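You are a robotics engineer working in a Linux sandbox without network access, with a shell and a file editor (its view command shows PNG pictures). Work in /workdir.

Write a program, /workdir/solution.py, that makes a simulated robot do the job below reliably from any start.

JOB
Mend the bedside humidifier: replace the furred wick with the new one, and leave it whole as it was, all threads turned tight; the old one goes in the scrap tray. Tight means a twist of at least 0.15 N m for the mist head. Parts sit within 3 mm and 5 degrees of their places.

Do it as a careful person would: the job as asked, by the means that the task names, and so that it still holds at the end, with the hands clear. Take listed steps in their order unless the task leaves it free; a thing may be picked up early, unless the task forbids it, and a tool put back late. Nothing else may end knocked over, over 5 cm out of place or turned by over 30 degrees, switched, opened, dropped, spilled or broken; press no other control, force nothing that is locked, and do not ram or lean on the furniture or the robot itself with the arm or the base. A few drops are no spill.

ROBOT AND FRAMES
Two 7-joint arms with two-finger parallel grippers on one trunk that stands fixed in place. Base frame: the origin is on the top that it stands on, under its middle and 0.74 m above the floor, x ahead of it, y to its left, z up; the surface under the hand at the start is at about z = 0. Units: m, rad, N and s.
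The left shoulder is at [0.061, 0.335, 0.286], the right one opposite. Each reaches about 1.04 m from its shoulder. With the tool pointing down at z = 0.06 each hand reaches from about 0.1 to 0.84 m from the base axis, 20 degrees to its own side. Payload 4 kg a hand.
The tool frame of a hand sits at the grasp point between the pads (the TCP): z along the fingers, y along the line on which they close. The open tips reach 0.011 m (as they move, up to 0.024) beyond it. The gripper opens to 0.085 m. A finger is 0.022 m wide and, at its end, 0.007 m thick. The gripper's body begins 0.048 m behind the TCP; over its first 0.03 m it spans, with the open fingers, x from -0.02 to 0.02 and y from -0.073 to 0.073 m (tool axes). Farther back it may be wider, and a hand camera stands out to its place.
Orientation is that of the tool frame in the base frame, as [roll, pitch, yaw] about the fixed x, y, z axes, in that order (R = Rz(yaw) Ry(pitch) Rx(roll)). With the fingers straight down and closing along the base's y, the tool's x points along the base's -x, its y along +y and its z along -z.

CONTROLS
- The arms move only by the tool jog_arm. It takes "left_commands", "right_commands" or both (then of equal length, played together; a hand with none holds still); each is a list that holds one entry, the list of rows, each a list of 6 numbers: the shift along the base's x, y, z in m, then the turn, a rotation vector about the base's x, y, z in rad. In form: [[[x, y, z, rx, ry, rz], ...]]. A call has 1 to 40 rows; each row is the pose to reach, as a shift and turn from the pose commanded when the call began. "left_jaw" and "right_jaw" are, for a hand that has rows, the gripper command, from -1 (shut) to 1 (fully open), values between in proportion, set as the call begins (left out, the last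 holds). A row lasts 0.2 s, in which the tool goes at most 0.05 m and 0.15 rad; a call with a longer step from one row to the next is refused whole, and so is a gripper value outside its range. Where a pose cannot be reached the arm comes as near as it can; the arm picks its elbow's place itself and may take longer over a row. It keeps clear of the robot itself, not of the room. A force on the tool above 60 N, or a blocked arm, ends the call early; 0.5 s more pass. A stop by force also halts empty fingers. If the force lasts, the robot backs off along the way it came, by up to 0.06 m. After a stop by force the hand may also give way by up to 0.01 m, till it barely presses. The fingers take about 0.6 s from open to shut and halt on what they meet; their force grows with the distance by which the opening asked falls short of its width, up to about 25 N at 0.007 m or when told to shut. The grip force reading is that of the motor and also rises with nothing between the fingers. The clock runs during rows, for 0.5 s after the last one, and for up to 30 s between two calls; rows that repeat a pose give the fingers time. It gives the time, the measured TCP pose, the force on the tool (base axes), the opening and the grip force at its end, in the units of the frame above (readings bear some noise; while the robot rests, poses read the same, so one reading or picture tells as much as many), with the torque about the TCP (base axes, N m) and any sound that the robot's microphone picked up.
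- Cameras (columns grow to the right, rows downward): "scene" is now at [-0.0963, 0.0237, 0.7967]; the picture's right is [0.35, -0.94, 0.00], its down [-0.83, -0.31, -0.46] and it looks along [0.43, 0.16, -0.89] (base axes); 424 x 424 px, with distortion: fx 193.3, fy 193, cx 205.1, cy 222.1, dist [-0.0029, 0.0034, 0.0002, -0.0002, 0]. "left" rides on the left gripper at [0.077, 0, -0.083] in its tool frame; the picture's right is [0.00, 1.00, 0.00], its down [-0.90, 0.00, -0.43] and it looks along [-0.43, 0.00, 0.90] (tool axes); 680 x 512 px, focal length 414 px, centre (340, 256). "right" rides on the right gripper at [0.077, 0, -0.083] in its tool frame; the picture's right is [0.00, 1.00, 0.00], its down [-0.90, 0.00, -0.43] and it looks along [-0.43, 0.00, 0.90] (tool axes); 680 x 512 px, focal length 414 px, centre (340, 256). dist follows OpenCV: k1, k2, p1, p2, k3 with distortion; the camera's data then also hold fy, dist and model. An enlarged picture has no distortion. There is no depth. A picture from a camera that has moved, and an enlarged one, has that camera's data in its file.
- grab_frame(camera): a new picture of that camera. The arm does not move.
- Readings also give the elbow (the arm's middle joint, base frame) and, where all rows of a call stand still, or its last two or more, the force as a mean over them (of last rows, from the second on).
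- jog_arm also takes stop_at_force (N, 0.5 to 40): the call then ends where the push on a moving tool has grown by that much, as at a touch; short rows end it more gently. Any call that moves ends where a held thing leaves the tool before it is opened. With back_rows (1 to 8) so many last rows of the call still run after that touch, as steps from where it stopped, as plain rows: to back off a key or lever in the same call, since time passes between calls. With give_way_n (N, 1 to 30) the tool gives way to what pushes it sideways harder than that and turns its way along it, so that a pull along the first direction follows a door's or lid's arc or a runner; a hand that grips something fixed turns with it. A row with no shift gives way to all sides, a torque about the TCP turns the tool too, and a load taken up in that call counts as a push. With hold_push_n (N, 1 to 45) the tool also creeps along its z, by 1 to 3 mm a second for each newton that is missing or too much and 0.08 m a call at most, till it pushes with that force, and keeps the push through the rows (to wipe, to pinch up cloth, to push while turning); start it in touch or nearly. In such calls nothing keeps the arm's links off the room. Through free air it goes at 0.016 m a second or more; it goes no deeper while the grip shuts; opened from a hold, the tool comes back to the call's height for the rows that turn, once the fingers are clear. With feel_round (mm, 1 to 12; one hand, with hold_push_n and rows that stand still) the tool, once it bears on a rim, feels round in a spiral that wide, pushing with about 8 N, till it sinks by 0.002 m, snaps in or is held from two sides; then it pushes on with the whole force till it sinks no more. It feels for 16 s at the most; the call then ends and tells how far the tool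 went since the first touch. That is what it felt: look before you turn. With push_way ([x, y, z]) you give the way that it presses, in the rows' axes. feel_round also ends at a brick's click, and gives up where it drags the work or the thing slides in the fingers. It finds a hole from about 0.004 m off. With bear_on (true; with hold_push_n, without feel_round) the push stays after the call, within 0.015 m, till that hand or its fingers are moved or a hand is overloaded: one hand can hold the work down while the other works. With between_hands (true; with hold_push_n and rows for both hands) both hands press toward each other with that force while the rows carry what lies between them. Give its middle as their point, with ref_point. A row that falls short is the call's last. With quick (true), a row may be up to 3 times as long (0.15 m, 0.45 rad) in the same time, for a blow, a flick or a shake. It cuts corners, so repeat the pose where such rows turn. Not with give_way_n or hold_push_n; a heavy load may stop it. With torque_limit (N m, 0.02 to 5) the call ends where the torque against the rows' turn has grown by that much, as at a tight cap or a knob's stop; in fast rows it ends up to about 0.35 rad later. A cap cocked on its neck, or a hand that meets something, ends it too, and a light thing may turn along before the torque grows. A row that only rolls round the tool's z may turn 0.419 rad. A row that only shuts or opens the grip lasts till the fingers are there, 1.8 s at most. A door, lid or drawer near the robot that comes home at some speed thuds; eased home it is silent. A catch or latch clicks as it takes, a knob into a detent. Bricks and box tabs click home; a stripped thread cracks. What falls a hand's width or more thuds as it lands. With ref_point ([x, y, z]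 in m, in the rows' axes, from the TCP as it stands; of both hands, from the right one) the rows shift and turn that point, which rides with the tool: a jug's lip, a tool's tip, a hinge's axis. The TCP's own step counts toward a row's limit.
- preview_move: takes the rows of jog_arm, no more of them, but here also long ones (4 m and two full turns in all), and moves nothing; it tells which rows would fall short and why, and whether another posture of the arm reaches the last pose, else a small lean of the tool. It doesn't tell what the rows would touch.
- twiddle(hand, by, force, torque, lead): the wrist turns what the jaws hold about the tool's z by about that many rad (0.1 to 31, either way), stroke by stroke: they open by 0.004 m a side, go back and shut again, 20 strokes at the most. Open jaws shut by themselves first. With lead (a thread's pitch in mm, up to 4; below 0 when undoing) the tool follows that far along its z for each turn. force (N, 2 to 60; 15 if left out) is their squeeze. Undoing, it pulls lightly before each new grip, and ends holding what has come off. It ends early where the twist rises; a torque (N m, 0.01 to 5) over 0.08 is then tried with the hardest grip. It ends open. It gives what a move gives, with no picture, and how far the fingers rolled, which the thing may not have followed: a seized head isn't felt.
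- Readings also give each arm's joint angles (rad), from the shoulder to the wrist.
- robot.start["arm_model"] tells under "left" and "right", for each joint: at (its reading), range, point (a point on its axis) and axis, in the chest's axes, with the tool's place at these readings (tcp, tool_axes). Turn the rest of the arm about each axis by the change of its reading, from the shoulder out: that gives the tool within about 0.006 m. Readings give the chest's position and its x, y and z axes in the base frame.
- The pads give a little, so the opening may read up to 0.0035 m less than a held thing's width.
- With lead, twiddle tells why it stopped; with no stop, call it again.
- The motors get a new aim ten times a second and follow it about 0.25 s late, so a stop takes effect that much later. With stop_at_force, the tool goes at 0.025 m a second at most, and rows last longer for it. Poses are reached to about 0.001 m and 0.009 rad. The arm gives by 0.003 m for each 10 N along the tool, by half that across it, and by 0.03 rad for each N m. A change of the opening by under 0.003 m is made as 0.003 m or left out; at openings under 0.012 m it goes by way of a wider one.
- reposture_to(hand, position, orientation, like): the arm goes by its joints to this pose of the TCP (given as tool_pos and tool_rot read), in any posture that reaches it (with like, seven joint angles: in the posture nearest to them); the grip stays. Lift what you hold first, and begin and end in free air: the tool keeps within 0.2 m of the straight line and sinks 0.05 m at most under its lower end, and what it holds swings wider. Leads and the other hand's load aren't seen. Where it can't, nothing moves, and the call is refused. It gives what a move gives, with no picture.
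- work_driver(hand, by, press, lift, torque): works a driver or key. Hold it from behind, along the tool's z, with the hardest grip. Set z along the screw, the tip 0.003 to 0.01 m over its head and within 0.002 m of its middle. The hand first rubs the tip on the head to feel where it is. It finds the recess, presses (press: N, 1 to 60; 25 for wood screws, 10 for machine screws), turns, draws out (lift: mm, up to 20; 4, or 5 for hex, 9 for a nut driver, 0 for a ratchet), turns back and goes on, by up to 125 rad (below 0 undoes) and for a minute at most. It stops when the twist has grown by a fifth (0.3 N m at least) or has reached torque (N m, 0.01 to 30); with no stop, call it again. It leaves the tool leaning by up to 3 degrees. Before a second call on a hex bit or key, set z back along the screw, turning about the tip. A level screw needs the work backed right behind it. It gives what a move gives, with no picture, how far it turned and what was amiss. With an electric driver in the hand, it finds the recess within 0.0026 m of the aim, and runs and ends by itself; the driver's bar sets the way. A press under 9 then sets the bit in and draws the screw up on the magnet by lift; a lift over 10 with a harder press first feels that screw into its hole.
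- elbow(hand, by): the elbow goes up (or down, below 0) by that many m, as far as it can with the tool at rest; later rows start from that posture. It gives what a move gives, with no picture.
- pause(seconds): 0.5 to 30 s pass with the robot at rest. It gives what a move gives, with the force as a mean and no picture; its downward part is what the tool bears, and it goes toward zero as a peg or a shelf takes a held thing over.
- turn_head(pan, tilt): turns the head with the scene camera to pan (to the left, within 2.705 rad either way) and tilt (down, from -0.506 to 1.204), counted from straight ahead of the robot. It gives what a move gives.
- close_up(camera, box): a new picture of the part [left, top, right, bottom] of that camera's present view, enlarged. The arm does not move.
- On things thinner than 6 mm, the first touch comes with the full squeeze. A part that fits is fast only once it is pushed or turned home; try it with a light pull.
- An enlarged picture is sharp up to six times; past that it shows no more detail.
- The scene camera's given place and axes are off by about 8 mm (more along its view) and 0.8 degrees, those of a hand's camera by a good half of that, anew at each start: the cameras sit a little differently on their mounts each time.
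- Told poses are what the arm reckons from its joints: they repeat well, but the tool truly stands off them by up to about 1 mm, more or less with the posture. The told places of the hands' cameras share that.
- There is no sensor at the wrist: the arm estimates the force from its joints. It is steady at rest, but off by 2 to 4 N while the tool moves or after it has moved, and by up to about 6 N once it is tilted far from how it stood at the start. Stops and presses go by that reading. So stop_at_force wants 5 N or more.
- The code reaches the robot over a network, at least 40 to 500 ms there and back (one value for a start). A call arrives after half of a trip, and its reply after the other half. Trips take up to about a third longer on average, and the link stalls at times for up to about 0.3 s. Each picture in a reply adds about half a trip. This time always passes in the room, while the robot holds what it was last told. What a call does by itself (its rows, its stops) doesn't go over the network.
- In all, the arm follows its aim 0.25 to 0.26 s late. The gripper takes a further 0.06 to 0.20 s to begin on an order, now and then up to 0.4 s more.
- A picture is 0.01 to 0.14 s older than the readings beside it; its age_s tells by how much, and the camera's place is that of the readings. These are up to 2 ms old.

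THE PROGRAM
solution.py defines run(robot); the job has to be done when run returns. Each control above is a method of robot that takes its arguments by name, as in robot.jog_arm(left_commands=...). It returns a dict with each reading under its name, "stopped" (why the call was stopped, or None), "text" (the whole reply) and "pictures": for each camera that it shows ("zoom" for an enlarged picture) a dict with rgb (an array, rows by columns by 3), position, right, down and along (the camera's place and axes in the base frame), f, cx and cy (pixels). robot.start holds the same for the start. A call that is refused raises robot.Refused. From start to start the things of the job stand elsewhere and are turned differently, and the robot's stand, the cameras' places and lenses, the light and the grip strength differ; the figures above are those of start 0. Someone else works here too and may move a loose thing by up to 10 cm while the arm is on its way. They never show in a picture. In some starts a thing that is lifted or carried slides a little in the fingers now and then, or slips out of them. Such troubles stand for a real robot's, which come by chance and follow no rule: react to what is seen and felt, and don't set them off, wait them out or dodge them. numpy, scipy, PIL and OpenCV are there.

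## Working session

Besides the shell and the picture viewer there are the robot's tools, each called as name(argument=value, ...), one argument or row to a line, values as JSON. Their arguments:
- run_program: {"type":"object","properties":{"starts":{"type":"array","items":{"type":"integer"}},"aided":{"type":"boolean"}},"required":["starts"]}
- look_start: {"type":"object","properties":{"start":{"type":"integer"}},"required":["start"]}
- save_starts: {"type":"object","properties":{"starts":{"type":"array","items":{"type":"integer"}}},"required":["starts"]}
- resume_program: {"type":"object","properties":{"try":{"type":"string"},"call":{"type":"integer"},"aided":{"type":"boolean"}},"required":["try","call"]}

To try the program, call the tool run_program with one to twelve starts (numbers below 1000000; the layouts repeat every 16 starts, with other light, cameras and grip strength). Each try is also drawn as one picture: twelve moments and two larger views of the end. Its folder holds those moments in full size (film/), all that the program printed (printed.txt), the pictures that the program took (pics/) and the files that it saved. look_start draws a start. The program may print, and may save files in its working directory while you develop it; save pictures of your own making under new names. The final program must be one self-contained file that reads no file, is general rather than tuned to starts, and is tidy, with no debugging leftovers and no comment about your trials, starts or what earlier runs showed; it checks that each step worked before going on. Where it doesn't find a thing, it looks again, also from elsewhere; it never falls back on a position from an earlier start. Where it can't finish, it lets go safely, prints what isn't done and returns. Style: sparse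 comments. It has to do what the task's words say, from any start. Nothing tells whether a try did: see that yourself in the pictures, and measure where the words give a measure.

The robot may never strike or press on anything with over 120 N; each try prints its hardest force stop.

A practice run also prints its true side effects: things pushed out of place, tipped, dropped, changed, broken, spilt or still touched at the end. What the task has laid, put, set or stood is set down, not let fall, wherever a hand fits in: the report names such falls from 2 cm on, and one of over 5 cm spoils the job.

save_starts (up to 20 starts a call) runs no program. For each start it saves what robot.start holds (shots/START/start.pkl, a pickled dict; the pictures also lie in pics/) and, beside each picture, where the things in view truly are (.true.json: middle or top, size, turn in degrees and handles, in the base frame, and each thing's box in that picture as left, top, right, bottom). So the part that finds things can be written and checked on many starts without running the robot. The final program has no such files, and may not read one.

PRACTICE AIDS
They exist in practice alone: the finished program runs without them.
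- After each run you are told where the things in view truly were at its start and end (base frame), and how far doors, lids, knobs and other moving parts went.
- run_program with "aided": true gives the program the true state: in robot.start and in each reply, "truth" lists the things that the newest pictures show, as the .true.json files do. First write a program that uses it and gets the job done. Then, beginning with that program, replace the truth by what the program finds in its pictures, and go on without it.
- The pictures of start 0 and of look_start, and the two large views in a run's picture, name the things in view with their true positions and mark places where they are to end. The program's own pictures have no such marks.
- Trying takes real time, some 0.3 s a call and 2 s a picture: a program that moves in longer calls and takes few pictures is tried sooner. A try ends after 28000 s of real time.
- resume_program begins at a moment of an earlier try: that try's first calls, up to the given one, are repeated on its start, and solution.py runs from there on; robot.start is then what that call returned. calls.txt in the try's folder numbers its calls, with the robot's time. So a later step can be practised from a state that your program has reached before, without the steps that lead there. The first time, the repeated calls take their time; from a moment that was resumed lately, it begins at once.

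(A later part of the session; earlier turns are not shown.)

```bash
cd /workdir && cat src/d_models.py src/e_search.py
```

```text
def turned(profile, marks=(), colour=None, painted=None):
    return Round(profile, list(profile) + list(marks), colour, painted)


def raised(points, by):
    return [(r, z + by) for r, z in points]


HOOD_PROFILE = [(0.056, -0.041), (0.056, -0.011), (0.017, 0.019), (0.017, 0.041)]
HOOD_MARKS = [(0.0107, 0.041)]
HEAD_PROFILE = [(0.022, -0.017), (0.022, 0.017)]
HEAD_MARKS = [(0.006, 0.017)]
WICK_PROFILE = [(0.011, -0.042), (0.011, 0.042)]
SEATS = {"hood": 0.109, "mist head": 0.095, "old wick": 0.065, "new wick": 0.065}
RESTS = {name: np.array([0, 2.2] if name == "hood" else [0, np.pi / 2, np.pi]) for name in SEATS}
SHAPES = {"hood": turned(HOOD_PROFILE, HOOD_MARKS, "green", (-0.041, 0.012)),
          "mist head": turned(HEAD_PROFILE, HEAD_MARKS + [(0.016, -0.017)], "red"),
          "old wick": turned(WICK_PROFILE, colour="brown"),
          "new wick": turned(WICK_PROFILE, colour="white")}
# What shows of a wick that sits in the neck.
STUBS = {name: Round([(0.011, 0.028), WICK_PROFILE[1]], WICK_PROFILE[1:], SHAPES[name].colour)
         for name in ("old wick", "new wick")}


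def body_shape(top):
    """The body, from its foot, with the named part uppermost on it."""
    tank = [(0.056, 0.002), (0.056, 0.067)]
    shoulder = tank + [(0.052, 0.068), (0.052, 0.075), (0.016, 0.076)]
    neck = shoulder + [(0.016, 0.092)]
    edges = tank + [(0.051, 0.076)]
    if top == "hood":
        above = raised(HOOD_PROFILE, SEATS[top])
        return Round(tank[:1] + above, tank[:1] + above + raised(HOOD_MARKS, SEATS[top]), "green", (0.07, 0.12))
    if top == "mist head":
        above = raised(HEAD_PROFILE, SEATS[top])
        return Round(shoulder + above, edges + above + raised(HEAD_MARKS, SEATS[top]))
    if top:
        return Round(neck + [(0.011, 0.0921), (0.011, 0.107)], edges + neck[-2:] + [(0.011, 0.107)])
    return Round(neck, edges + neck[-2:] + [(0.0125, 0.092)])


BODIES = {top: body_shape(top) for top in (None, *SHAPES)}
SOCKET = turned([(0.018, 0.0), (0.018, 0.022)], [(0.012, 0.022)])
BOARD = Flat([rectangle(0.28, 0.15, BOARD_TOP)], [(0, 0, 0.005, 0.28, 0.15, 0.005)], 0.025)
TRAY = Flat([rectangle(0.0635, 0.0535, 0.025)],
            [(0, 0, 0.002, 0.065, 0.055, 0.002)]
            + [(side * 0.0635, 0, 0.0125, 0.0015, 0.055, 0.0125) for side in (-1, 1)]
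            + [(0, side * 0.0535, 0.0125, 0.065, 0.0015, 0.0125) for side in (-1, 1)], 0.008)
LEAFLET = Flat([[(0.21, -0.093, 0.002), (-0.21, -0.093, 0.002), (-0.21, 0.05, 0.265), (0.21, 0.05, 0.265)]],
               [(0, 0.011 * i, 0.022 + 0.044 * i, 0.21, 0.096 - 0.013 * i, 0.022) for i in range(6)], 0.025)
MAST = Flat([rectangle(0.065, 0.05, 0.1)], [(0, 0, 0.05, 0.065, 0.05, 0.05), (-0.04, 0, 0.22, 0.05, 0.035, 0.12)], 0.1)
FURNITURE = {"board": BOARD, "tray": TRAY, "leaflet": LEAFLET, "mast": MAST, "socket 1": SOCKET, "socket 2": SOCKET}


def fingertip(width):
    """How far the fingers reach beyond the tool's point at this opening."""
    return np.sqrt(0.057 ** 2 - (width / 2 - 0.0063) ** 2) - 0.033


def hand_boxes(width):
    """The hand as boxes (low corner, high corner) in the tool's axes; the fingers come first."""
    tip, gap = fingertip(width), width / 2
    finger = [((-0.011, gap, tip - 0.038), (0.011, gap + 0.007, tip)),
              ((-0.008, gap + 0.007, tip - 0.04), (0.008, gap + 0.014, tip - 0.008)),
              ((-0.014, gap, tip - 0.06), (0.014, gap + 0.028, tip - 0.038)),
              ((-0.02, gap * 0.6, -0.078), (0.02, max(gap + 0.031, 0.063), tip - 0.056))]
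    rest = [((-0.02, -0.04, -0.08), (0.02, 0.04, -0.048)), ((-0.038, -0.042, -0.24), (0.038, 0.042, -0.08)),
            ((0.035, -0.02, -0.11), (0.1, 0.02, -0.068)), ((0.03, -0.045, -0.165), (0.08, 0.045, -0.115)),
            ((-0.056, -0.018, -0.115), (-0.03, 0.018, -0.07)), ((-0.055, -0.055, -0.37), (0.055, 0.055, -0.24))]
    return np.r_[finger, np.array(finger) * [1, -1, 1], rest]


def hand_cloud(width):
    points = []
    for low, high in hand_boxes(width):
        step = 0.008 if high[2] > -0.02 else 0.022 if high[2] > -0.2 else 0.045
        share = grid(*(np.linspace(0, 1, int(np.ceil(abs(side) / step)) + 1) for side in high - low))
        points.append(low + share[((share == 0) | (share == 1)).any(1)] * (high - low))
    return np.concatenate(points)


def tool_axes(stances):
    """A stance is the tool's point, the bearing of its camera side, and its pitch (camera down is positive)."""
    c, s = np.cos(stances[..., 3]), np.sin(stances[..., 3])
    cp, sp = np.cos(stances[..., 4]), np.sin(stances[..., 4])
    return np.stack([np.stack(row, -1) for row in ((c * cp, s * cp, -sp), (s, -c, 0 * c), (-c * sp, -s * sp, -cp))], -2)


# Freedoms: rows of shift and turn, each as large as the doubt about it.
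SLIDE = np.diag([0.02, 0.02, 0, 0, 0, 0])[:2]
SWIVEL = np.diag([0.02, 0.02, 0, 0, 0, 0.2])[[0, 1, 5]]
FREE = np.diag([0.02, 0.02, 0.005, 0.2, 0.2, 0.2])
SEATED = np.diag([0.001, 0.001, 0.004, 0, 0, 0])[:3]
FINE = (0.003, 0.002, 0.0012)
DOUBTS = {"hand": np.repeat([0.004, 0.008], 3), "scene": np.array([0.008, 0.008, 0.012, 0.014, 0.014, 0.014])}


def rate(shape, poses, views, spread):
    merit = support(shape, poses, views, spread)[0]
    if shape.colour:
        points = shape.inside(poses)
        alike, seen = 0.25, 0.5
        for view in views:
            pixels, depth = view.project(points)
            shows = view.sees(pixels, depth - 0.01)
            alike = alike + (view.sample(view.likeness(shape.colour), pixels) * shows).sum(1)
            seen = seen + shows.sum(1)
        merit = merit - 0.6 * (1 - alike / seen)
    return merit


def search(shape, guesses, views, freedoms, spread, starts=10, doubt=lambda poses: 0):
    """Climb from the best few guesses to the pose that the pictures bear out most; gives it with its merit."""
    merit = rate(shape, guesses, views, spread) - doubt(guesses)
    poses = []
    while len(poses) < starts and np.isfinite(merit.max()):
        poses.append(guesses[merit.argmax()])
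        gap = np.linalg.norm((guesses - poses[-1]) * np.repeat([1, shape.size], 3), axis=1)
        merit[gap < 3 * spread] = -np.inf
    poses = np.array(poses)
    dice = np.random.default_rng(0)
    while spread > 0.0009:
        limit = np.repeat([spread, spread / shape.size], 3)
        steps = freedoms / np.maximum(np.linalg.norm(freedoms / limit, axis=1, keepdims=True), 1)
        throws = dice.normal(size=(len(poses), 12 * len(steps), len(steps))) * 0.7
        throws[:, 0] = 0
        tries = moved(np.repeat(poses, throws.shape[1], 0), throws.reshape(-1, len(steps)) @ steps)
        merit = (rate(shape, tries, views, spread) - doubt(tries)).reshape(throws.shape[:2])
        poses = tries.reshape(*merit.shape, 6)[np.arange(len(poses)), merit.argmax(1)]
        poses = poses[np.argsort(-merit.max(1))[:max(2 * len(poses) // 3, min(len(poses), 3))]]
        spread *= 0.6
    poses = np.array([poses[0]] + [adjust([(shape, pose, freedoms)], views, FINE)[0] for pose in poses[:3]])
    merit = rate(shape, poses, views, 0.0005) - doubt(poses)
    merit[0] -= 0.05
    return poses[merit.argmax()], float(merit.max())


def around(pose, radius, step, turns=(0.0,)):
    offsets = np.arange(-int(radius / step), int(radius / step) + 1) * step
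    x, y, turn = grid(offsets, offsets, turns).T
    change = np.c_[x, y, 0 * x, 0 * x, 0 * x, turn][np.hypot(x, y) <= radius * 1.05]
    return moved(np.tile(pose, (len(change), 1)), change)


def all_axes(name):
    """The ways in which a fallen part may point."""
    tilts = {"hood": (0, 0.45, 0.9, 1.5, 2.2), "mist head": (0, 0.6, np.pi / 2, 2.5, np.pi)}.get(name, (0, 0.6, 1.2, np.pi / 2))
    return np.array([np.sin(tilt) * heading(a) + np.cos(tilt) * UP for tilt in tilts
                     for a in np.linspace(0, 2 * np.pi, 1 + int(22 * np.sin(tilt)), endpoint=False)])


def hints(view, colour, wanted, count=8):
    """Pixels where something of this colour shows, among those that the test on table points wants."""
    rows, columns = view.front.shape
    pixels = grid(np.arange(0, rows, 2), np.arange(0, columns, 2))[:, ::-1]
    points = view.on_level(pixels, 0.03)
    keep = (wanted(points) & view.sees(pixels, 8.0)).reshape(-1, (columns + 1) // 2)
    if not keep.any():
        return []
    scale = view.f / np.median(view.project(points[keep.ravel()])[1]) / 2
    hint = view.likeness(colour)[::2, ::2]
    if colour in ("white", "brown"):
        blue = (view.tone[..., 2] - view.tone[..., 1])[::2, ::2]
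        narrow, wide = (cv2.getStructuringElement(cv2.MORPH_ELLIPSE, (2 * int(r * scale) + 1,) * 2) for r in (0.006, 0.024))
        blue = cv2.morphologyEx(blue if colour == "white" else -blue, cv2.MORPH_OPEN, narrow)
        hint = hint * np.minimum(cv2.morphologyEx(blue, cv2.MORPH_TOPHAT, wide), 0.6)
    hint = cv2.GaussianBlur((hint * keep).astype(np.float32), (0, 0), (0.025 if colour == "green" else 0.006) * scale)
    found = []
    while len(found) < count and hint.max() > 0.05:
        row, column = np.unravel_index(hint.argmax(), hint.shape)
        found.append((2 * column, 2 * row))
        cv2.circle(hint, (int(column), int(row)), int((0.06 if colour == "green" else 0.035) * scale) + 1, 0, -1)
    return found
```

```bash
cd /workdir && cat src/f_scene.py
```

```text
class Scene:
    """Where things are believed to be."""

    def __init__(self):
        self.poses = {"mast": np.array([0.0, 0, 0, 1, 0, 0])}
        self.fitted = {name: SEATS[name] for name in ("old wick", "mist head", "hood")}

    def shape(self, name):
        if name == "body":
            return BODIES[max(self.fitted, key=SEATS.get, default=None)]
        return SHAPES.get(name) or FURNITURE[name]

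    def seat(self, name):
        return np.r_[self.poses["body"][:3] + self.fitted.get(name, SEATS[name]) * UP, UP]

    def where(self, name):
        return self.seat(name) if name in self.fitted else self.poses.get(name)

    def forget(self, name):
        self.fitted.pop(name, None)
        self.poses.pop(name, None)

    def without(self, name):
        scene = Scene()
        scene.poses, scene.fitted = dict(self.poses), dict(self.fitted)
        scene.forget(name)
        return scene

    def local(self, name, points):
        return (points - self.poses[name][:3]) @ Flat.axes(self.poses[name][None])[0].T

    def inset(self, name, points):
        """How far the points lie inside the outline of the board or the tray."""
        return (FURNITURE[name].boxes[0, 3:5] - np.abs(self.local(name, points)[..., :2])).min(-1)

    def floor(self, points):
        level = BOARD_TOP * (self.inset("board", points) > 0)
        return level + (TRAY_FLOOR * (self.inset("tray", points) > 0) if "tray" in self.poses else 0)

    def hulls(self, skip):
        return [hull for name, pose in self.poses.items() if name not in (*skip, "board", "tray")
                for hull in self.shape(name).hulls(pose)]

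    def gaps(self, points, skip=(), most=0.05):
        """The distance from each point to the nearest thing, up to a limit."""
        gap = np.full(points.shape[:-1], most) if "table" in skip else np.minimum(points[..., 2], most)
        for name, pose in self.poses.items():
            if name not in skip:
                shape = self.shape(name)
                near = (np.abs(points - pose[:3]) < shape.span + most).all(-1) & (points[..., 2] < pose[2] + shape.top + most)
                gap[near] = np.minimum(gap[near], shape.distance(pose, points[near]))
        return gap

    def clearance(self, stances, cloud, skip=(), lifts=(0.0,)):
        """The least gap round a cloud of points that rides with the tool, at each stance and so far above it."""
        points = stances[:, None, :3] + cloud @ tool_axes(stances)
        return np.min([self.gaps(points + lift * UP, skip).min(1) for lift in lifts], axis=0)

    def doubt(self, name, poses):
        """A penalty for poses that float, reach into other things, or lean."""
        shape = SHAPES[name]
        gap = self.gaps(np.concatenate([shape.corners(poses), shape.inside(poses)], 1), (name,), 0.02).min(1)
        lean = np.abs(np.arccos(np.clip(poses[:, 5:], -1, 1)) - RESTS[name]).min(1)
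        return np.minimum(25 * np.maximum(np.abs(gap - 0.002) - 0.007, 0), 0.5) + np.clip(0.5 * (lean - 0.08), 0, 0.22)

    def rest(self, name, pose):
        """The nearest pose in which the part rests on the floor."""
        tilt = RESTS[name][np.abs(RESTS[name] - tilt_of(pose[3:])).argmin()]
        axis = np.sin(tilt) * unit(pose[3:] * [1, 1, 0]) + np.cos(tilt) * UP
        height = self.floor(pose[None, :3])[0] + SHAPES[name].depth(axis) + 0.001 * (name in STUBS and tilt == 0)
        return np.r_[pose[:2], height, axis]

    def stands(self, name):
        """Whether the part stands upright on the board or the table, free of the body."""
        pose, shape = self.poses.get(name), SHAPES[name]
        return (pose is not None and tilt_of(pose[3:]) < 0.12 and pose[2] + shape.z[0] < BOARD_TOP + 0.008
                and np.linalg.norm((pose - self.poses["body"])[:2]) > 0.054 + shape.r.max())

    def scrapped(self):
        pose = self.poses.get("old wick")
        if pose is None or "tray" not in self.poses:
            return False
        ends = pose[:3] + np.outer((-0.04, 0.04), pose[3:])
        return self.inset("tray", ends).min() > 0.002 and pose[2] < self.poses["tray"][2] + 0.025

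    def spots(self, name, count=10):
        """Good places on the board to set a part down: x, y, height and cost."""
        radius, board, body = SHAPES[name].r.max(), self.poses["board"], self.poses["body"]
        local = grid(np.arange(-0.27, 0.271, 0.01), np.arange(-0.14, 0.141, 0.01), [BOARD_TOP])
        points = board[:3] + local @ Flat.axes(board[None])[0]
        gap = self.gaps(points + 0.018 * UP, ("table", "board", name), 0.14) - radius
        good = (self.inset("board", points) > radius + 0.005) & (self.inset("tray", points) < 0) & (gap > 0.01)
        cost = 3 * np.linalg.norm(points - body[:3], axis=1)
        cost += 25 * np.maximum(0.045 - gap, 0) + 10 * np.maximum(radius + 0.03 - self.inset("board", points), 0)
        cost += 8 * np.maximum(0.2 - np.linalg.norm(points, axis=1), 0)
        # Keep off the ways of later carries, and away from the loose wick.
        for other in ("new wick", "tray"):
            if other != name and other in self.poses:
                way = body[:2] + np.outer(np.linspace(0, 1, 12), self.poses[other][:2] - body[:2])
                cost += 15 * np.maximum(radius + 0.05 - np.linalg.norm(points[:, None, :2] - way, axis=-1).min(1), 0)
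        cost[~good] = np.inf
        found = []
        while len(found) < count and np.isfinite(cost.min()):
            found.append(np.r_[points[cost.argmin()], cost.min()])
            cost[np.linalg.norm(points - found[-1][:3], axis=1) < 0.03] = np.inf
        if not found:
            raise Trouble("no free place on the board")
        return np.array(found)
```

```bash
cd /workdir && cat src/g_arms.py src/h_eyes.py
```

```text
class Arms:
    """Moves one hand at a time; the other stays parked."""

    def __init__(self, robot, scene):
        self.robot, self.scene, self.now = robot, scene, robot.start
        self.shoulders = {side: np.array(robot.start["arm_model"][side]["point"][1]) + robot.start["chest position"]
                          for side in ("left", "right")}
        self.side = "left"
        self.load = None
        self.held = None

    def call(self, control, **arguments):
        try:
            self.now = getattr(self.robot, control)(**arguments)
        except self.robot.Refused as refusal:
            raise Trouble(f"{control} was refused: {refusal}") from None
        return self.now["stopped"] or ""

    def read(self, what, side=None):
        return np.array(self.now[f"{side or self.side}_{what}"])

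    def axes(self, side=None):
        return Rotation.from_euler("xyz", self.read("tool_rot", side)).as_matrix().T

    def stance(self):
        x, y, z = self.axes()
        stance = np.r_[self.read("tool_pos"), np.arctan2(y[0], -y[1]), np.arctan2(-x[2], -z[2])]
        wound = self.bearing(stance) - np.sign(self.shoulders[self.side][1]) * self.read("joint angles")[6]
        stance[3] = wound + wrap(stance[3] - wound)
        return stance

    def stretch(self, stances):
        return stances[..., :3] - 0.31 * tool_axes(stances)[..., 2, :] - self.shoulders[self.side]

    def bearing(self, stances):
        reach = self.stretch(stances)
        return np.arctan2(reach[..., 1], reach[..., 0])

    def unwound(self, stances):
        """The same stances, with the turn counted from the wrist's middle position."""
        stances, bearing = np.array(stances, float), self.bearing(stances)
        stances[..., 3] = bearing + wrap(stances[..., 3] - bearing)
        return stances

    def strain(self, stances):
        """A cost for how near the stances bring the joints to their ends."""
        reach = self.stretch(stances)
        length = np.linalg.norm(reach, axis=-1, keepdims=True)
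        way = reach / length
        along = (length ** 2 + 0.42 ** 2 - 0.314 ** 2) / (2 * length)
        elbow = along * way + np.sqrt(np.maximum(0.42 ** 2 - along ** 2, 0)) * unit(UP - way * way[..., 2:])
        bend = np.arccos(np.clip((unit(reach - elbow) * tool_axes(stances)[..., 2, :]).sum(-1), -1, 1))
        twist = np.abs(wrap(stances[..., 3] - self.bearing(stances)))
        length = length[..., 0]
        aside = np.hypot(reach[..., 0], reach[..., 1])
        cost = 0.15 * twist ** 2 + 15 * np.maximum(np.abs(length - 0.48) - 0.17, 0) + 8 * np.maximum(0.2 - aside, 0)
        cost += 4 * np.maximum(np.abs(bend - 1.15) - 0.65, 0)
        return np.where((np.abs(length - 0.488) < 0.24) & (np.abs(bend - 1.1) < 0.92) & (twist < 2.5), cost, np.inf)

    def hulls(self):
        cube, share = grid((-1, 1), (-1, 1), (-1, 1)), grid((0, 1), (0, 1), (0, 1))
        hulls = []
        for side, shoulder in self.shoulders.items():
            point, axes = self.read("tool_pos", side), self.axes(side)
            hulls += [point + (low + share * (high - low)) @ axes for low, high in hand_boxes(self.read("width", side))]
            joints = [shoulder * [1, 1, 0], shoulder, self.read("elbow", side), point - 0.31 * axes[2]]
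            hulls += [middle + 0.05 * cube for a, b in zip(joints, joints[1:]) for middle in np.linspace(a, b, 7)]
        return hulls

    def carried(self):
        return np.r_[self.read("tool_pos") + self.held[:3] @ self.axes(), self.held[3:] @ self.axes()]

    def hold(self, name, pose):
        self.load = name
        self.held = np.r_[self.axes() @ (pose[:3] - self.read("tool_pos")), self.axes() @ pose[3:]]

    def rows(self, stances):
        turns = Rotation.from_matrix(np.swapaxes(tool_axes(stances), 1, 2) @ self.axes()).as_rotvec()
        for before, turn in zip(turns, turns[1:]):
            if np.linalg.norm(turn - before) > np.pi:
                turn -= 2 * np.pi * unit(turn)
        return {f"{self.side}_commands": [np.c_[stances[:, :3] - self.read("tool_pos"), turns].tolist()]}

    def reaches(self, path):
        legs = list(zip([self.stance(), *path], path))
        for coarse in (1, 2, 4):
            stances = np.concatenate([between(a, b, 0.1 * coarse, 0.4 * coarse)[1:] for a, b in legs])
            if len(stances) <= 40:
                break
        try:
            return "fall short" not in self.robot.preview_move(**self.rows(stances))["text"]
        except self.robot.Refused:
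            return False

    def play(self, stances, width=None, **options):
        if width is not None:
            options[f"{self.side}_jaw"] = float(np.clip(width / 0.0425 - 1, -1, 1))
        most = 40 if np.ptp(stances[:, 3]) < 2.6 else 18
        for piece in np.array_split(stances, 1 + (len(stances) - 1) // most):
            stopped = self.call("jog_arm", **self.rows(piece), **options)
            if self.load and ("left the tool" in stopped or self.read("width") < GRIPS[self.load][0] - 0.008):
                name, self.load = self.load, None
                raise Trouble(f"the {name} slipped out")
            if stopped:
                break
        return stopped

    def follow(self, path, width=None, pace=1.0):
        """Go through the stances, easing into each."""
        legs = [between(a, b, 0.03 * pace, 0.095, ease=True)[1:] for a, b in zip([self.stance(), *path], path)]
        stopped = self.play(np.concatenate([np.r_[leg, leg[-1:]] for leg in legs]), width)
        miss = self.stance() - path[-1]
        if np.linalg.norm(miss[:3]) > 0.005 or np.abs(wrap(miss[3:])).max() > 0.04:
            raise Trouble(f"the arm did not get where it was sent ({stopped})")

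    def lower(self, goal, force):
        """Go straight down until something holds the hand up; gives the height left over the goal."""
        for _ in range(4):
            start = np.r_[goal[:2], self.stance()[2], goal[3:]]
            close = np.r_[goal[:2], min(goal[2] + 0.015, start[2]), goal[3:]]
            rows = np.r_[[start], between(start, close, 0.005, 1), between(close, goal, 0.0025, 1)[1:], [goal]]
            if not self.play(rows, stop_at_force=force) or not goal[2] + 0.008 < self.stance()[2] < start[2] - 0.003:
                break
        return self.stance()[2] - goal[2]

    def twist(self, angle):
        """Turn about the upright while pressing down; gives the twist that the hand bears after it."""
        rows = [[0, 0, 0, 0, 0, turn] for turn in np.linspace(0, angle, 2 + int(abs(angle) / 0.05))[1:]]
        self.call("jog_arm", hold_push_n=9, **{f"{self.side}_commands": [rows + rows[-1:] * (1 if angle else 8)]})
        return self.read("wrist_torque")[2]

    def release(self):
        """Let go of the load; gives its pose."""
        pose, width, self.load = self.carried(), GRIPS[self.load][0], None
        self.jaws(width + ROOM)
        return pose

    def rise(self, by, width=None):
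        self.follow([self.stance() + [0, 0, by, 0, 0]], width, 0.6)

    def jaws(self, width):
        self.play(np.tile(self.stance(), (5, 1)), width)

    def route(self, start, goal, cloud, margin):
        """Up, across and down, no higher than needed to clear everything."""
        for height in np.arange(max(start[2], goal[2]), 0.46, 0.01):
            first, second = np.r_[start[:2], height, start[3:]], np.r_[goal[:2], height, goal[3:]]
            if self.scene.clearance(between(first, second, 0.02, 0.2), cloud).min() >= margin:
                break
        return [stance for stance, before in ((first, start), (second, first), (goal, second))
                if np.abs(stance - before).max() > 1e-4] or [goal]

    def way(self, goal, onward=()):
        """A route from here that the arm can follow, with the onward stances too; None if there is none."""
        start, cloud, margin = self.stance(), hand_cloud(OPEN), 0.035
        if self.load:
            cloud, margin = np.r_[hand_cloud(GRIPS[self.load][0]), SHAPES[self.load].skin(self.held)], 0.012
        path = self.route(start, goal, cloud, margin)
        if self.reaches([*path, *onward]):
            return path
        middle = np.r_[0.38, self.shoulders[self.side][1] / 3, 0.32, 0, 0]
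        middle[3] = self.bearing(middle)
        path = self.route(start, middle, cloud, margin) + self.route(middle, goal, cloud, margin)
        return path if self.reaches([*path, *onward]) else None

    def park(self):
        """Bring the hand to its own side, out of the scene camera's view, in the arm's plain posture."""
        sign = np.sign(self.shoulders[self.side][1])
        goal = np.array([0.3, 0.56 * sign, 0.4, 0, 0])
        goal[3] = self.bearing(goal)
        if np.linalg.norm((self.stance() - goal)[:3]) < 0.02:
            return
        path = self.way(goal) if "leaflet" in self.scene.poses else None
        if path:
            self.follow(path, None if self.load else OPEN)
            return
        self.play(between(self.stance(), self.stance() * [0.94, 1, 0, 1, 1] + [0, 0, 0.42, 0, 0], 0.03, 1))
        self.call("reposture_to", hand=self.side, position=goal[:3].tolist(),
                  orientation=Rotation.from_matrix(tool_axes(goal).T).as_euler("xyz").tolist(),
                  like=[float(-sign * goal[3]), 0.2, 0, 1.5, 0, 1.45, 0])


def between(start, goal, step, turn, ease=False):
    change = goal - start
    count = int(np.ceil(max(np.linalg.norm(change[:3]) / step, np.linalg.norm(change[3:]) / turn, 1)))
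    share = np.linspace(0, 1, count + 1)
    return start + np.outer(share ** 2 * (3 - 2 * share) if ease else share, change)


class Eyes:
    """Takes pictures and keeps the scene up to date from them."""

    def __init__(self, robot, scene, arms):
        self.robot, self.scene, self.arms = robot, scene, arms
        self.mounts = {camera: np.zeros(6) for camera in ("scene", "left", "right")}
        self.grounds = {}
        self.whole = None

    def look(self, camera, middle=None, width=0.3):
        if camera == "scene":
            size = np.array(self.robot.start["pictures"]["scene"]["rgb"].shape[1::-1])
            box = np.r_[0, 0, size]
            if middle is not None:
                pixel, depth = self.whole.project(middle[:3])
                half = np.clip(0.5 * width * self.whole.f / depth, size.min() / 12, size.min() / 2)
                pixel = np.clip(pixel, half, size - half)
                box = np.r_[pixel - half, pixel + half]
            picture = self.robot.close_up(camera=camera, box=[int(edge) for edge in box])["pictures"]["zoom"]
        else:
            picture = self.robot.grab_frame(camera=camera)["pictures"][camera]
        view = View(camera, picture, self.mounts[camera])
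        view.robot = self.arms.hulls()
        self.balance(view)
        return view

    def both(self, middle):
        return [self.look(self.arms.side), self.look("scene", middle)]

    def overhead(self):
        return self.look("scene", self.scene.poses["board"], 0.9)

    def balance(self, view):
        """Take the board's wood and the table round it as the measures for colours."""
        if "board" not in self.scene.poses:
            return
        board = self.scene.poses["board"]
        local = grid(np.linspace(-0.36, 0.36, 49), np.linspace(-0.23, 0.23, 31), [BOARD_TOP])
        points = board[:3] + local @ Flat.axes(board[None])[0]
        self.uncover(None, [view])
        pixels, depth = view.project(points)
        inset, bare = self.scene.inset("board", points), view.sees(pixels, depth) & (self.scene.floor(points) < BOARD_TOP + 0.001)
        grounds = self.grounds.setdefault(view.camera, view.grounds)
        for i, where in enumerate((bare & (inset > 0.02), bare & (inset < -0.02))):
            if where.sum() > 40:
                grounds[i] = np.median(view.sample(view.tone, pixels[where]), axis=0)
        view.grounds = grounds.copy()

    def uncover(self, name, views):
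        """Let everything but this thing hide what is behind it."""
        hulls = self.scene.hulls((name,))
        if self.arms.load not in (None, name):
            hulls += SHAPES[self.arms.load].hulls(self.arms.carried())
        for view in views:
            view.cover(hulls)

    def place(self, name, guesses, views, spread, least):
        """Find a thing that stays level."""
        shape = self.scene.shape(name)
        self.uncover(name, views)
        pose, merit = search(shape, guesses, views, SWIVEL if isinstance(shape, Flat) else SLIDE, spread)
        if merit > least:
            self.scene.poses[name] = pose
        return merit > least

    def on_board(self, step, turns, margin):
        board = self.scene.poses["board"]
        x, y, turn = grid(*(np.arange(-half - margin, half + margin, step) for half in BOARD.boxes[0, 3:5]), turns).T
        points = board[:3] + np.c_[x, y, 0 * x + BOARD_TOP] @ Flat.axes(board[None])[0]
        return np.c_[points, np.cos(turn), np.sin(turn), 0 * turn]

    def track(self, name, views, wide=False):
        """Find the body or the tray again: where it was, or else farther off."""
        pose, level = self.scene.poses.get(name), name == "tray"
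        if pose is not None and self.place(name, around(pose, 0.008, 0.004), views, 0.003, 0.4):
            return True
        if pose is not None and not wide:
            guesses = around(pose, 0.13, 0.009, np.arange(-0.8, 0.81, 0.16) if level else (0.0,))
        else:
            guesses = self.on_board(0.01, np.arange(0, np.pi, 0.17) if level else (0.0,), 0.05)
            guesses[:, 3:] = guesses[:, 3:] if level else UP
        return self.place(name, guesses, views, 0.006, 0.5)

    def first_look(self):
        """Find the board and what stands on and behind it, with the scene camera alone."""
        scene = self.scene
        x, y, turn = grid(np.arange(0.1, 0.9, 0.025), np.arange(-0.6, 0.61, 0.025), np.arange(36) * np.pi / 36).T
        for pan, tilt in ((0.0, 1.1), (0.5, 1.0), (-0.5, 1.0), (0.0, 0.8)):
            self.arms.call("turn_head", pan=pan, tilt=tilt)
            self.whole = self.look("scene")
            if self.place("board", np.c_[x, y, 0 * x, np.cos(turn), np.sin(turn), 0 * x], [self.whole], 0.014, 0.45):
                break
        else:
            raise Trouble("the parts board is not to be seen")
        view = self.overhead()
        scene.poses["board"], = adjust([(BOARD, scene.poses["board"], SWIVEL)], [view, self.whole],
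                                       (0.012, 0.006, 0.003), self.mounts, {"scene": DOUBTS["scene"]})
        guesses = around(scene.poses["board"], 0.6, 0.02, np.arange(-0.8, 0.81, 0.1))
        outward = guesses[:, :3] - scene.poses["board"][:3]
        guesses[:, 3:] *= np.where(np.cross(guesses[:, 3:], outward)[:, 2:] < 0, -1, 1)
        self.place("leaflet", guesses[scene.inset("board", guesses[:, :3]) < -0.08], [self.whole], 0.012, 0.25)
        if not self.track("body", [view]):
            raise Trouble("the humidifier is not to be seen")
        self.track("tray", [view])
        self.sight("new wick", [view], wide=True)
        return view

    def find_sockets(self, views):
        guesses = self.on_board(0.006, (0.0,), -0.015)
        guesses[:, 3:] = UP
        for name in ("socket 1", "socket 2"):
            free = self.scene.gaps(guesses[:, :3] + 0.018 * UP, ("table", "board", name)) > 0.012
            self.place(name, guesses[free], views, 0.003, 0.35)

    def calibrate(self, views, overhead=None):
        """Fit the hand camera's mount to views from round the body, and the scene camera's with it."""
        scene, side = self.scene, self.arms.side
        before, seen = scene.poses["body"], []
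        for view in views:
            self.uncover("body", [view])
            seen.append(search(scene.shape("body"), around(before, 0.04, 0.005), [view], SLIDE, 0.004)[0])
        shift = np.r_[np.median(seen, axis=0)[:3] - before[:3], 0, 0, 0] * (overhead is not None)
        things = [(scene.shape("body"), before + shift, SLIDE), (BOARD, scene.poses["board"] + shift, SWIVEL)]
        mounts, loose = dict(self.mounts), {side: DOUBTS["hand"]}
        body, board = adjust(things, views, (0.014, 0.01, 0.006, 0.003, 0.002, 0.0012), mounts, loose)
        if overhead is not None:
            mounts["scene"] = mounts["scene"] + np.r_[overhead.told[0] @ (body - before)[:3], 0, 0, 0]
            things = [(things[0][0], body, 0.01 * SLIDE), (BOARD, board, 0.01 * SWIVEL)]
            self.uncover("body", [overhead])
            adjust(things, [overhead], (0.01, 0.006, 0.004, 0.003), mounts, {"scene": DOUBTS["scene"]})
        if min(support(things[0][0], body[None], [view], 0.001)[0][0] for view in views) < 0.5:
            return False
        self.mounts = mounts
        if overhead is not None:
            self.whole.mount(mounts["scene"])
            for name in scene.poses.keys() - {"mast"}:
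                scene.poses[name] = scene.poses[name] + np.r_[(body - before)[:3], 0, 0, 0]
            scene.poses["board"] = board
        scene.poses["body"] = body
        return True

    def seeds(self, name, view, near=None):
        """Guesses for a part that may lie anywhere and anyhow."""
        scene, shape, axes = self.scene, SHAPES[name], all_axes(name)

        def wanted(points):
            if near is not None:
                return np.linalg.norm((points - near[:3])[:, :2], axis=1) < 0.12
            return scene.inset("board", points) > -0.35

        view.cover([hull for other in ("leaflet", "mast") if other in scene.poses
                    for hull in FURNITURE[other].hulls(scene.poses[other])])
        groups = []
        for pixel in hints(view, shape.colour, wanted):
            floors, guesses = [float(scene.floor(view.on_level(pixel, 0.02))[0])], []
            if np.linalg.norm((view.on_level(pixel, 0.11)[0] - scene.poses["body"][:3])[:2]) < 0.08:
                floors += [0.05, 0.082]
            for floor, along in grid(floors, shape.z[-1] * np.array([0] if name == "mist head" else [-0.6, 0, 0.6, 1])):
                heights = floor + shape.depth(axes) + along * axes[:, 2]
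                guesses.append(np.c_[view.on_level(np.tile(pixel, (len(axes), 1)), heights) - along * axes, axes])
            groups.append(np.concatenate(guesses))
        return groups

    def standing(self, name, near=None):
        """Guesses for a part that stands upright."""
        guesses = self.on_board(0.007, (0.0,), 0.1) if near is None else around(near, 0.12, 0.005)
        guesses[:, 2] = self.scene.floor(guesses[:, :3]) + SHAPES[name].z[-1]
        guesses[:, 3:] = UP
        return guesses

    def sight(self, name, views, wide=False, near=None):
        """Find a part, near its last place or anywhere in the views, and tell whether it sits on the body."""
        scene, shape = self.scene, SHAPES[name]
        last, fitted = scene.where(name), dict(scene.fitted)
        on_body = wide or last is not None and np.linalg.norm((last - scene.poses["body"])[:2]) < 0.01
        if name in STUBS and on_body and fitted.keys() <= {name}:
            self.track("body", views)
            pose, merit = search(STUBS[name], scene.seat(name)[None], views, SEATED, 0.002)
            if merit > 0.3:
                scene.forget(name)
                scene.fitted[name] = SEATS[name]
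                return True
            if not wide:
                return False
        scene.fitted.pop(name, None)
        groups = [] if last is None else [around(last, 0.012, 0.004)]
        if last is not None and name not in fitted and np.abs(scene.rest(name, last) - last).max() > 0.05:
            groups.append(around(scene.rest(name, last), 0.02, 0.004))
        if wide:
            groups += [self.standing(name, near)] + [group for view in views for group in self.seeds(name, view, near)]
        self.uncover(name, views)
        pose, merit = max((search(shape, guesses, views, FREE, 0.004 if wide else 0.003, 3, lambda poses: scene.doubt(name, poses))
                           for guesses in groups), key=lambda found: found[1])
        if merit < (0.45 if wide else 0.3):
            scene.fitted = fitted
            return False
        flipped = np.r_[pose[:3], -pose[3:]]
        if name in STUBS and pose[5] < 0 or name == "mist head" and rate(shape, flipped[None], views, 0.0005)[0] > merit + 0.04:
            pose = flipped
        scene.poses[name] = self.settled(name, pose, merit, views)
        self.check_seat(name, views)
        return True

    def settled(self, name, pose, merit, views):
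        """Prefer the plain reading, that the part rests on the floor, if it fits as well."""
        shape, plain = SHAPES[name], self.scene.rest(name, pose)
        if np.linalg.norm(plain[3:] - pose[3:]) < 0.2 and abs(plain[2] - pose[2]) < 0.015:
            plain, = adjust([(shape, plain, SWIVEL)], views, (0.008, 0.005, *FINE))
            if rate(shape, plain[None], views, 0.0005)[0] > merit - 0.12:
                return plain
        return pose

    def check_seat(self, name, views):
        scene, pose = self.scene, self.scene.poses[name]
        height = pose[2] - BOARD_TOP
        most = 0.003 if name == "hood" else 0.009
        if name in STUBS or not -0.003 < height - SEATS[name] < most or tilt_of(pose[3:]) > 0.07:
            return
        if name != "hood" and np.linalg.norm((pose - scene.poses["body"])[:2]) > 0.004:
            self.track("body", views)
            if np.linalg.norm((pose - scene.poses["body"])[:2]) > 0.004:
                return
        scene.forget(name)
        scene.fitted[name] = height
        scene.poses["body"] = np.r_[pose[:2], BOARD_TOP, UP]

    def in_hand(self, views):
        """See how the carried part lies between the fingers now."""
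        name, pose, axes = self.arms.load, self.arms.carried(), self.arms.axes()
        x, y, z = np.c_[axes, np.zeros((3, 3))]
        spin = np.c_[np.zeros((3, 3)), axes]
        freedoms = np.array([0.004 * x, 0.0005 * y, 0.004 * z, 0.02 * spin[0], 0.15 * spin[1], 0.02 * spin[2]])
        shifts = grid(np.arange(-3, 4) * 0.003, np.arange(-3, 4) * 0.003, np.arange(-3, 4) * 0.07)
        self.uncover(name, views)
        guesses = moved(np.tile(pose, (len(shifts), 1)), shifts @ np.array([x, z, spin[1]]))
        pose, merit = search(SHAPES[name], guesses, views, freedoms, 0.002, 5)
        if merit > 0.25:
            self.arms.hold(name, pose)

    def unchanged(self, name, view):
        pose = self.scene.where(name)
        stub = name in STUBS and name in self.scene.fitted
        self.uncover("body" if name in self.scene.fitted else name, [view])
        return pose is not None and rate(STUBS[name] if stub else self.scene.shape(name), pose[None], [view], 0.001)[0] > 0.5

    def review(self, views, skip=None, drop=False):
        """Look for whatever no longer shows where it was; with drop, forget what is not found."""
        scene = self.scene
        for name in ("body", "tray", *SHAPES):
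            if name == skip or name not in scene.poses or name == "body" and skip in scene.fitted:
                continue
            self.uncover(name, views)
            merit, share = support(scene.shape(name), scene.poses[name][None], views, 0.0015)
            if share[0] > 0.5 and merit[0] < 0.4:
                found = self.sight(name, views, True, scene.poses[name]) if name in SHAPES else self.track(name, views)
                if drop and not found and name != "body":
                    scene.forget(name)
```

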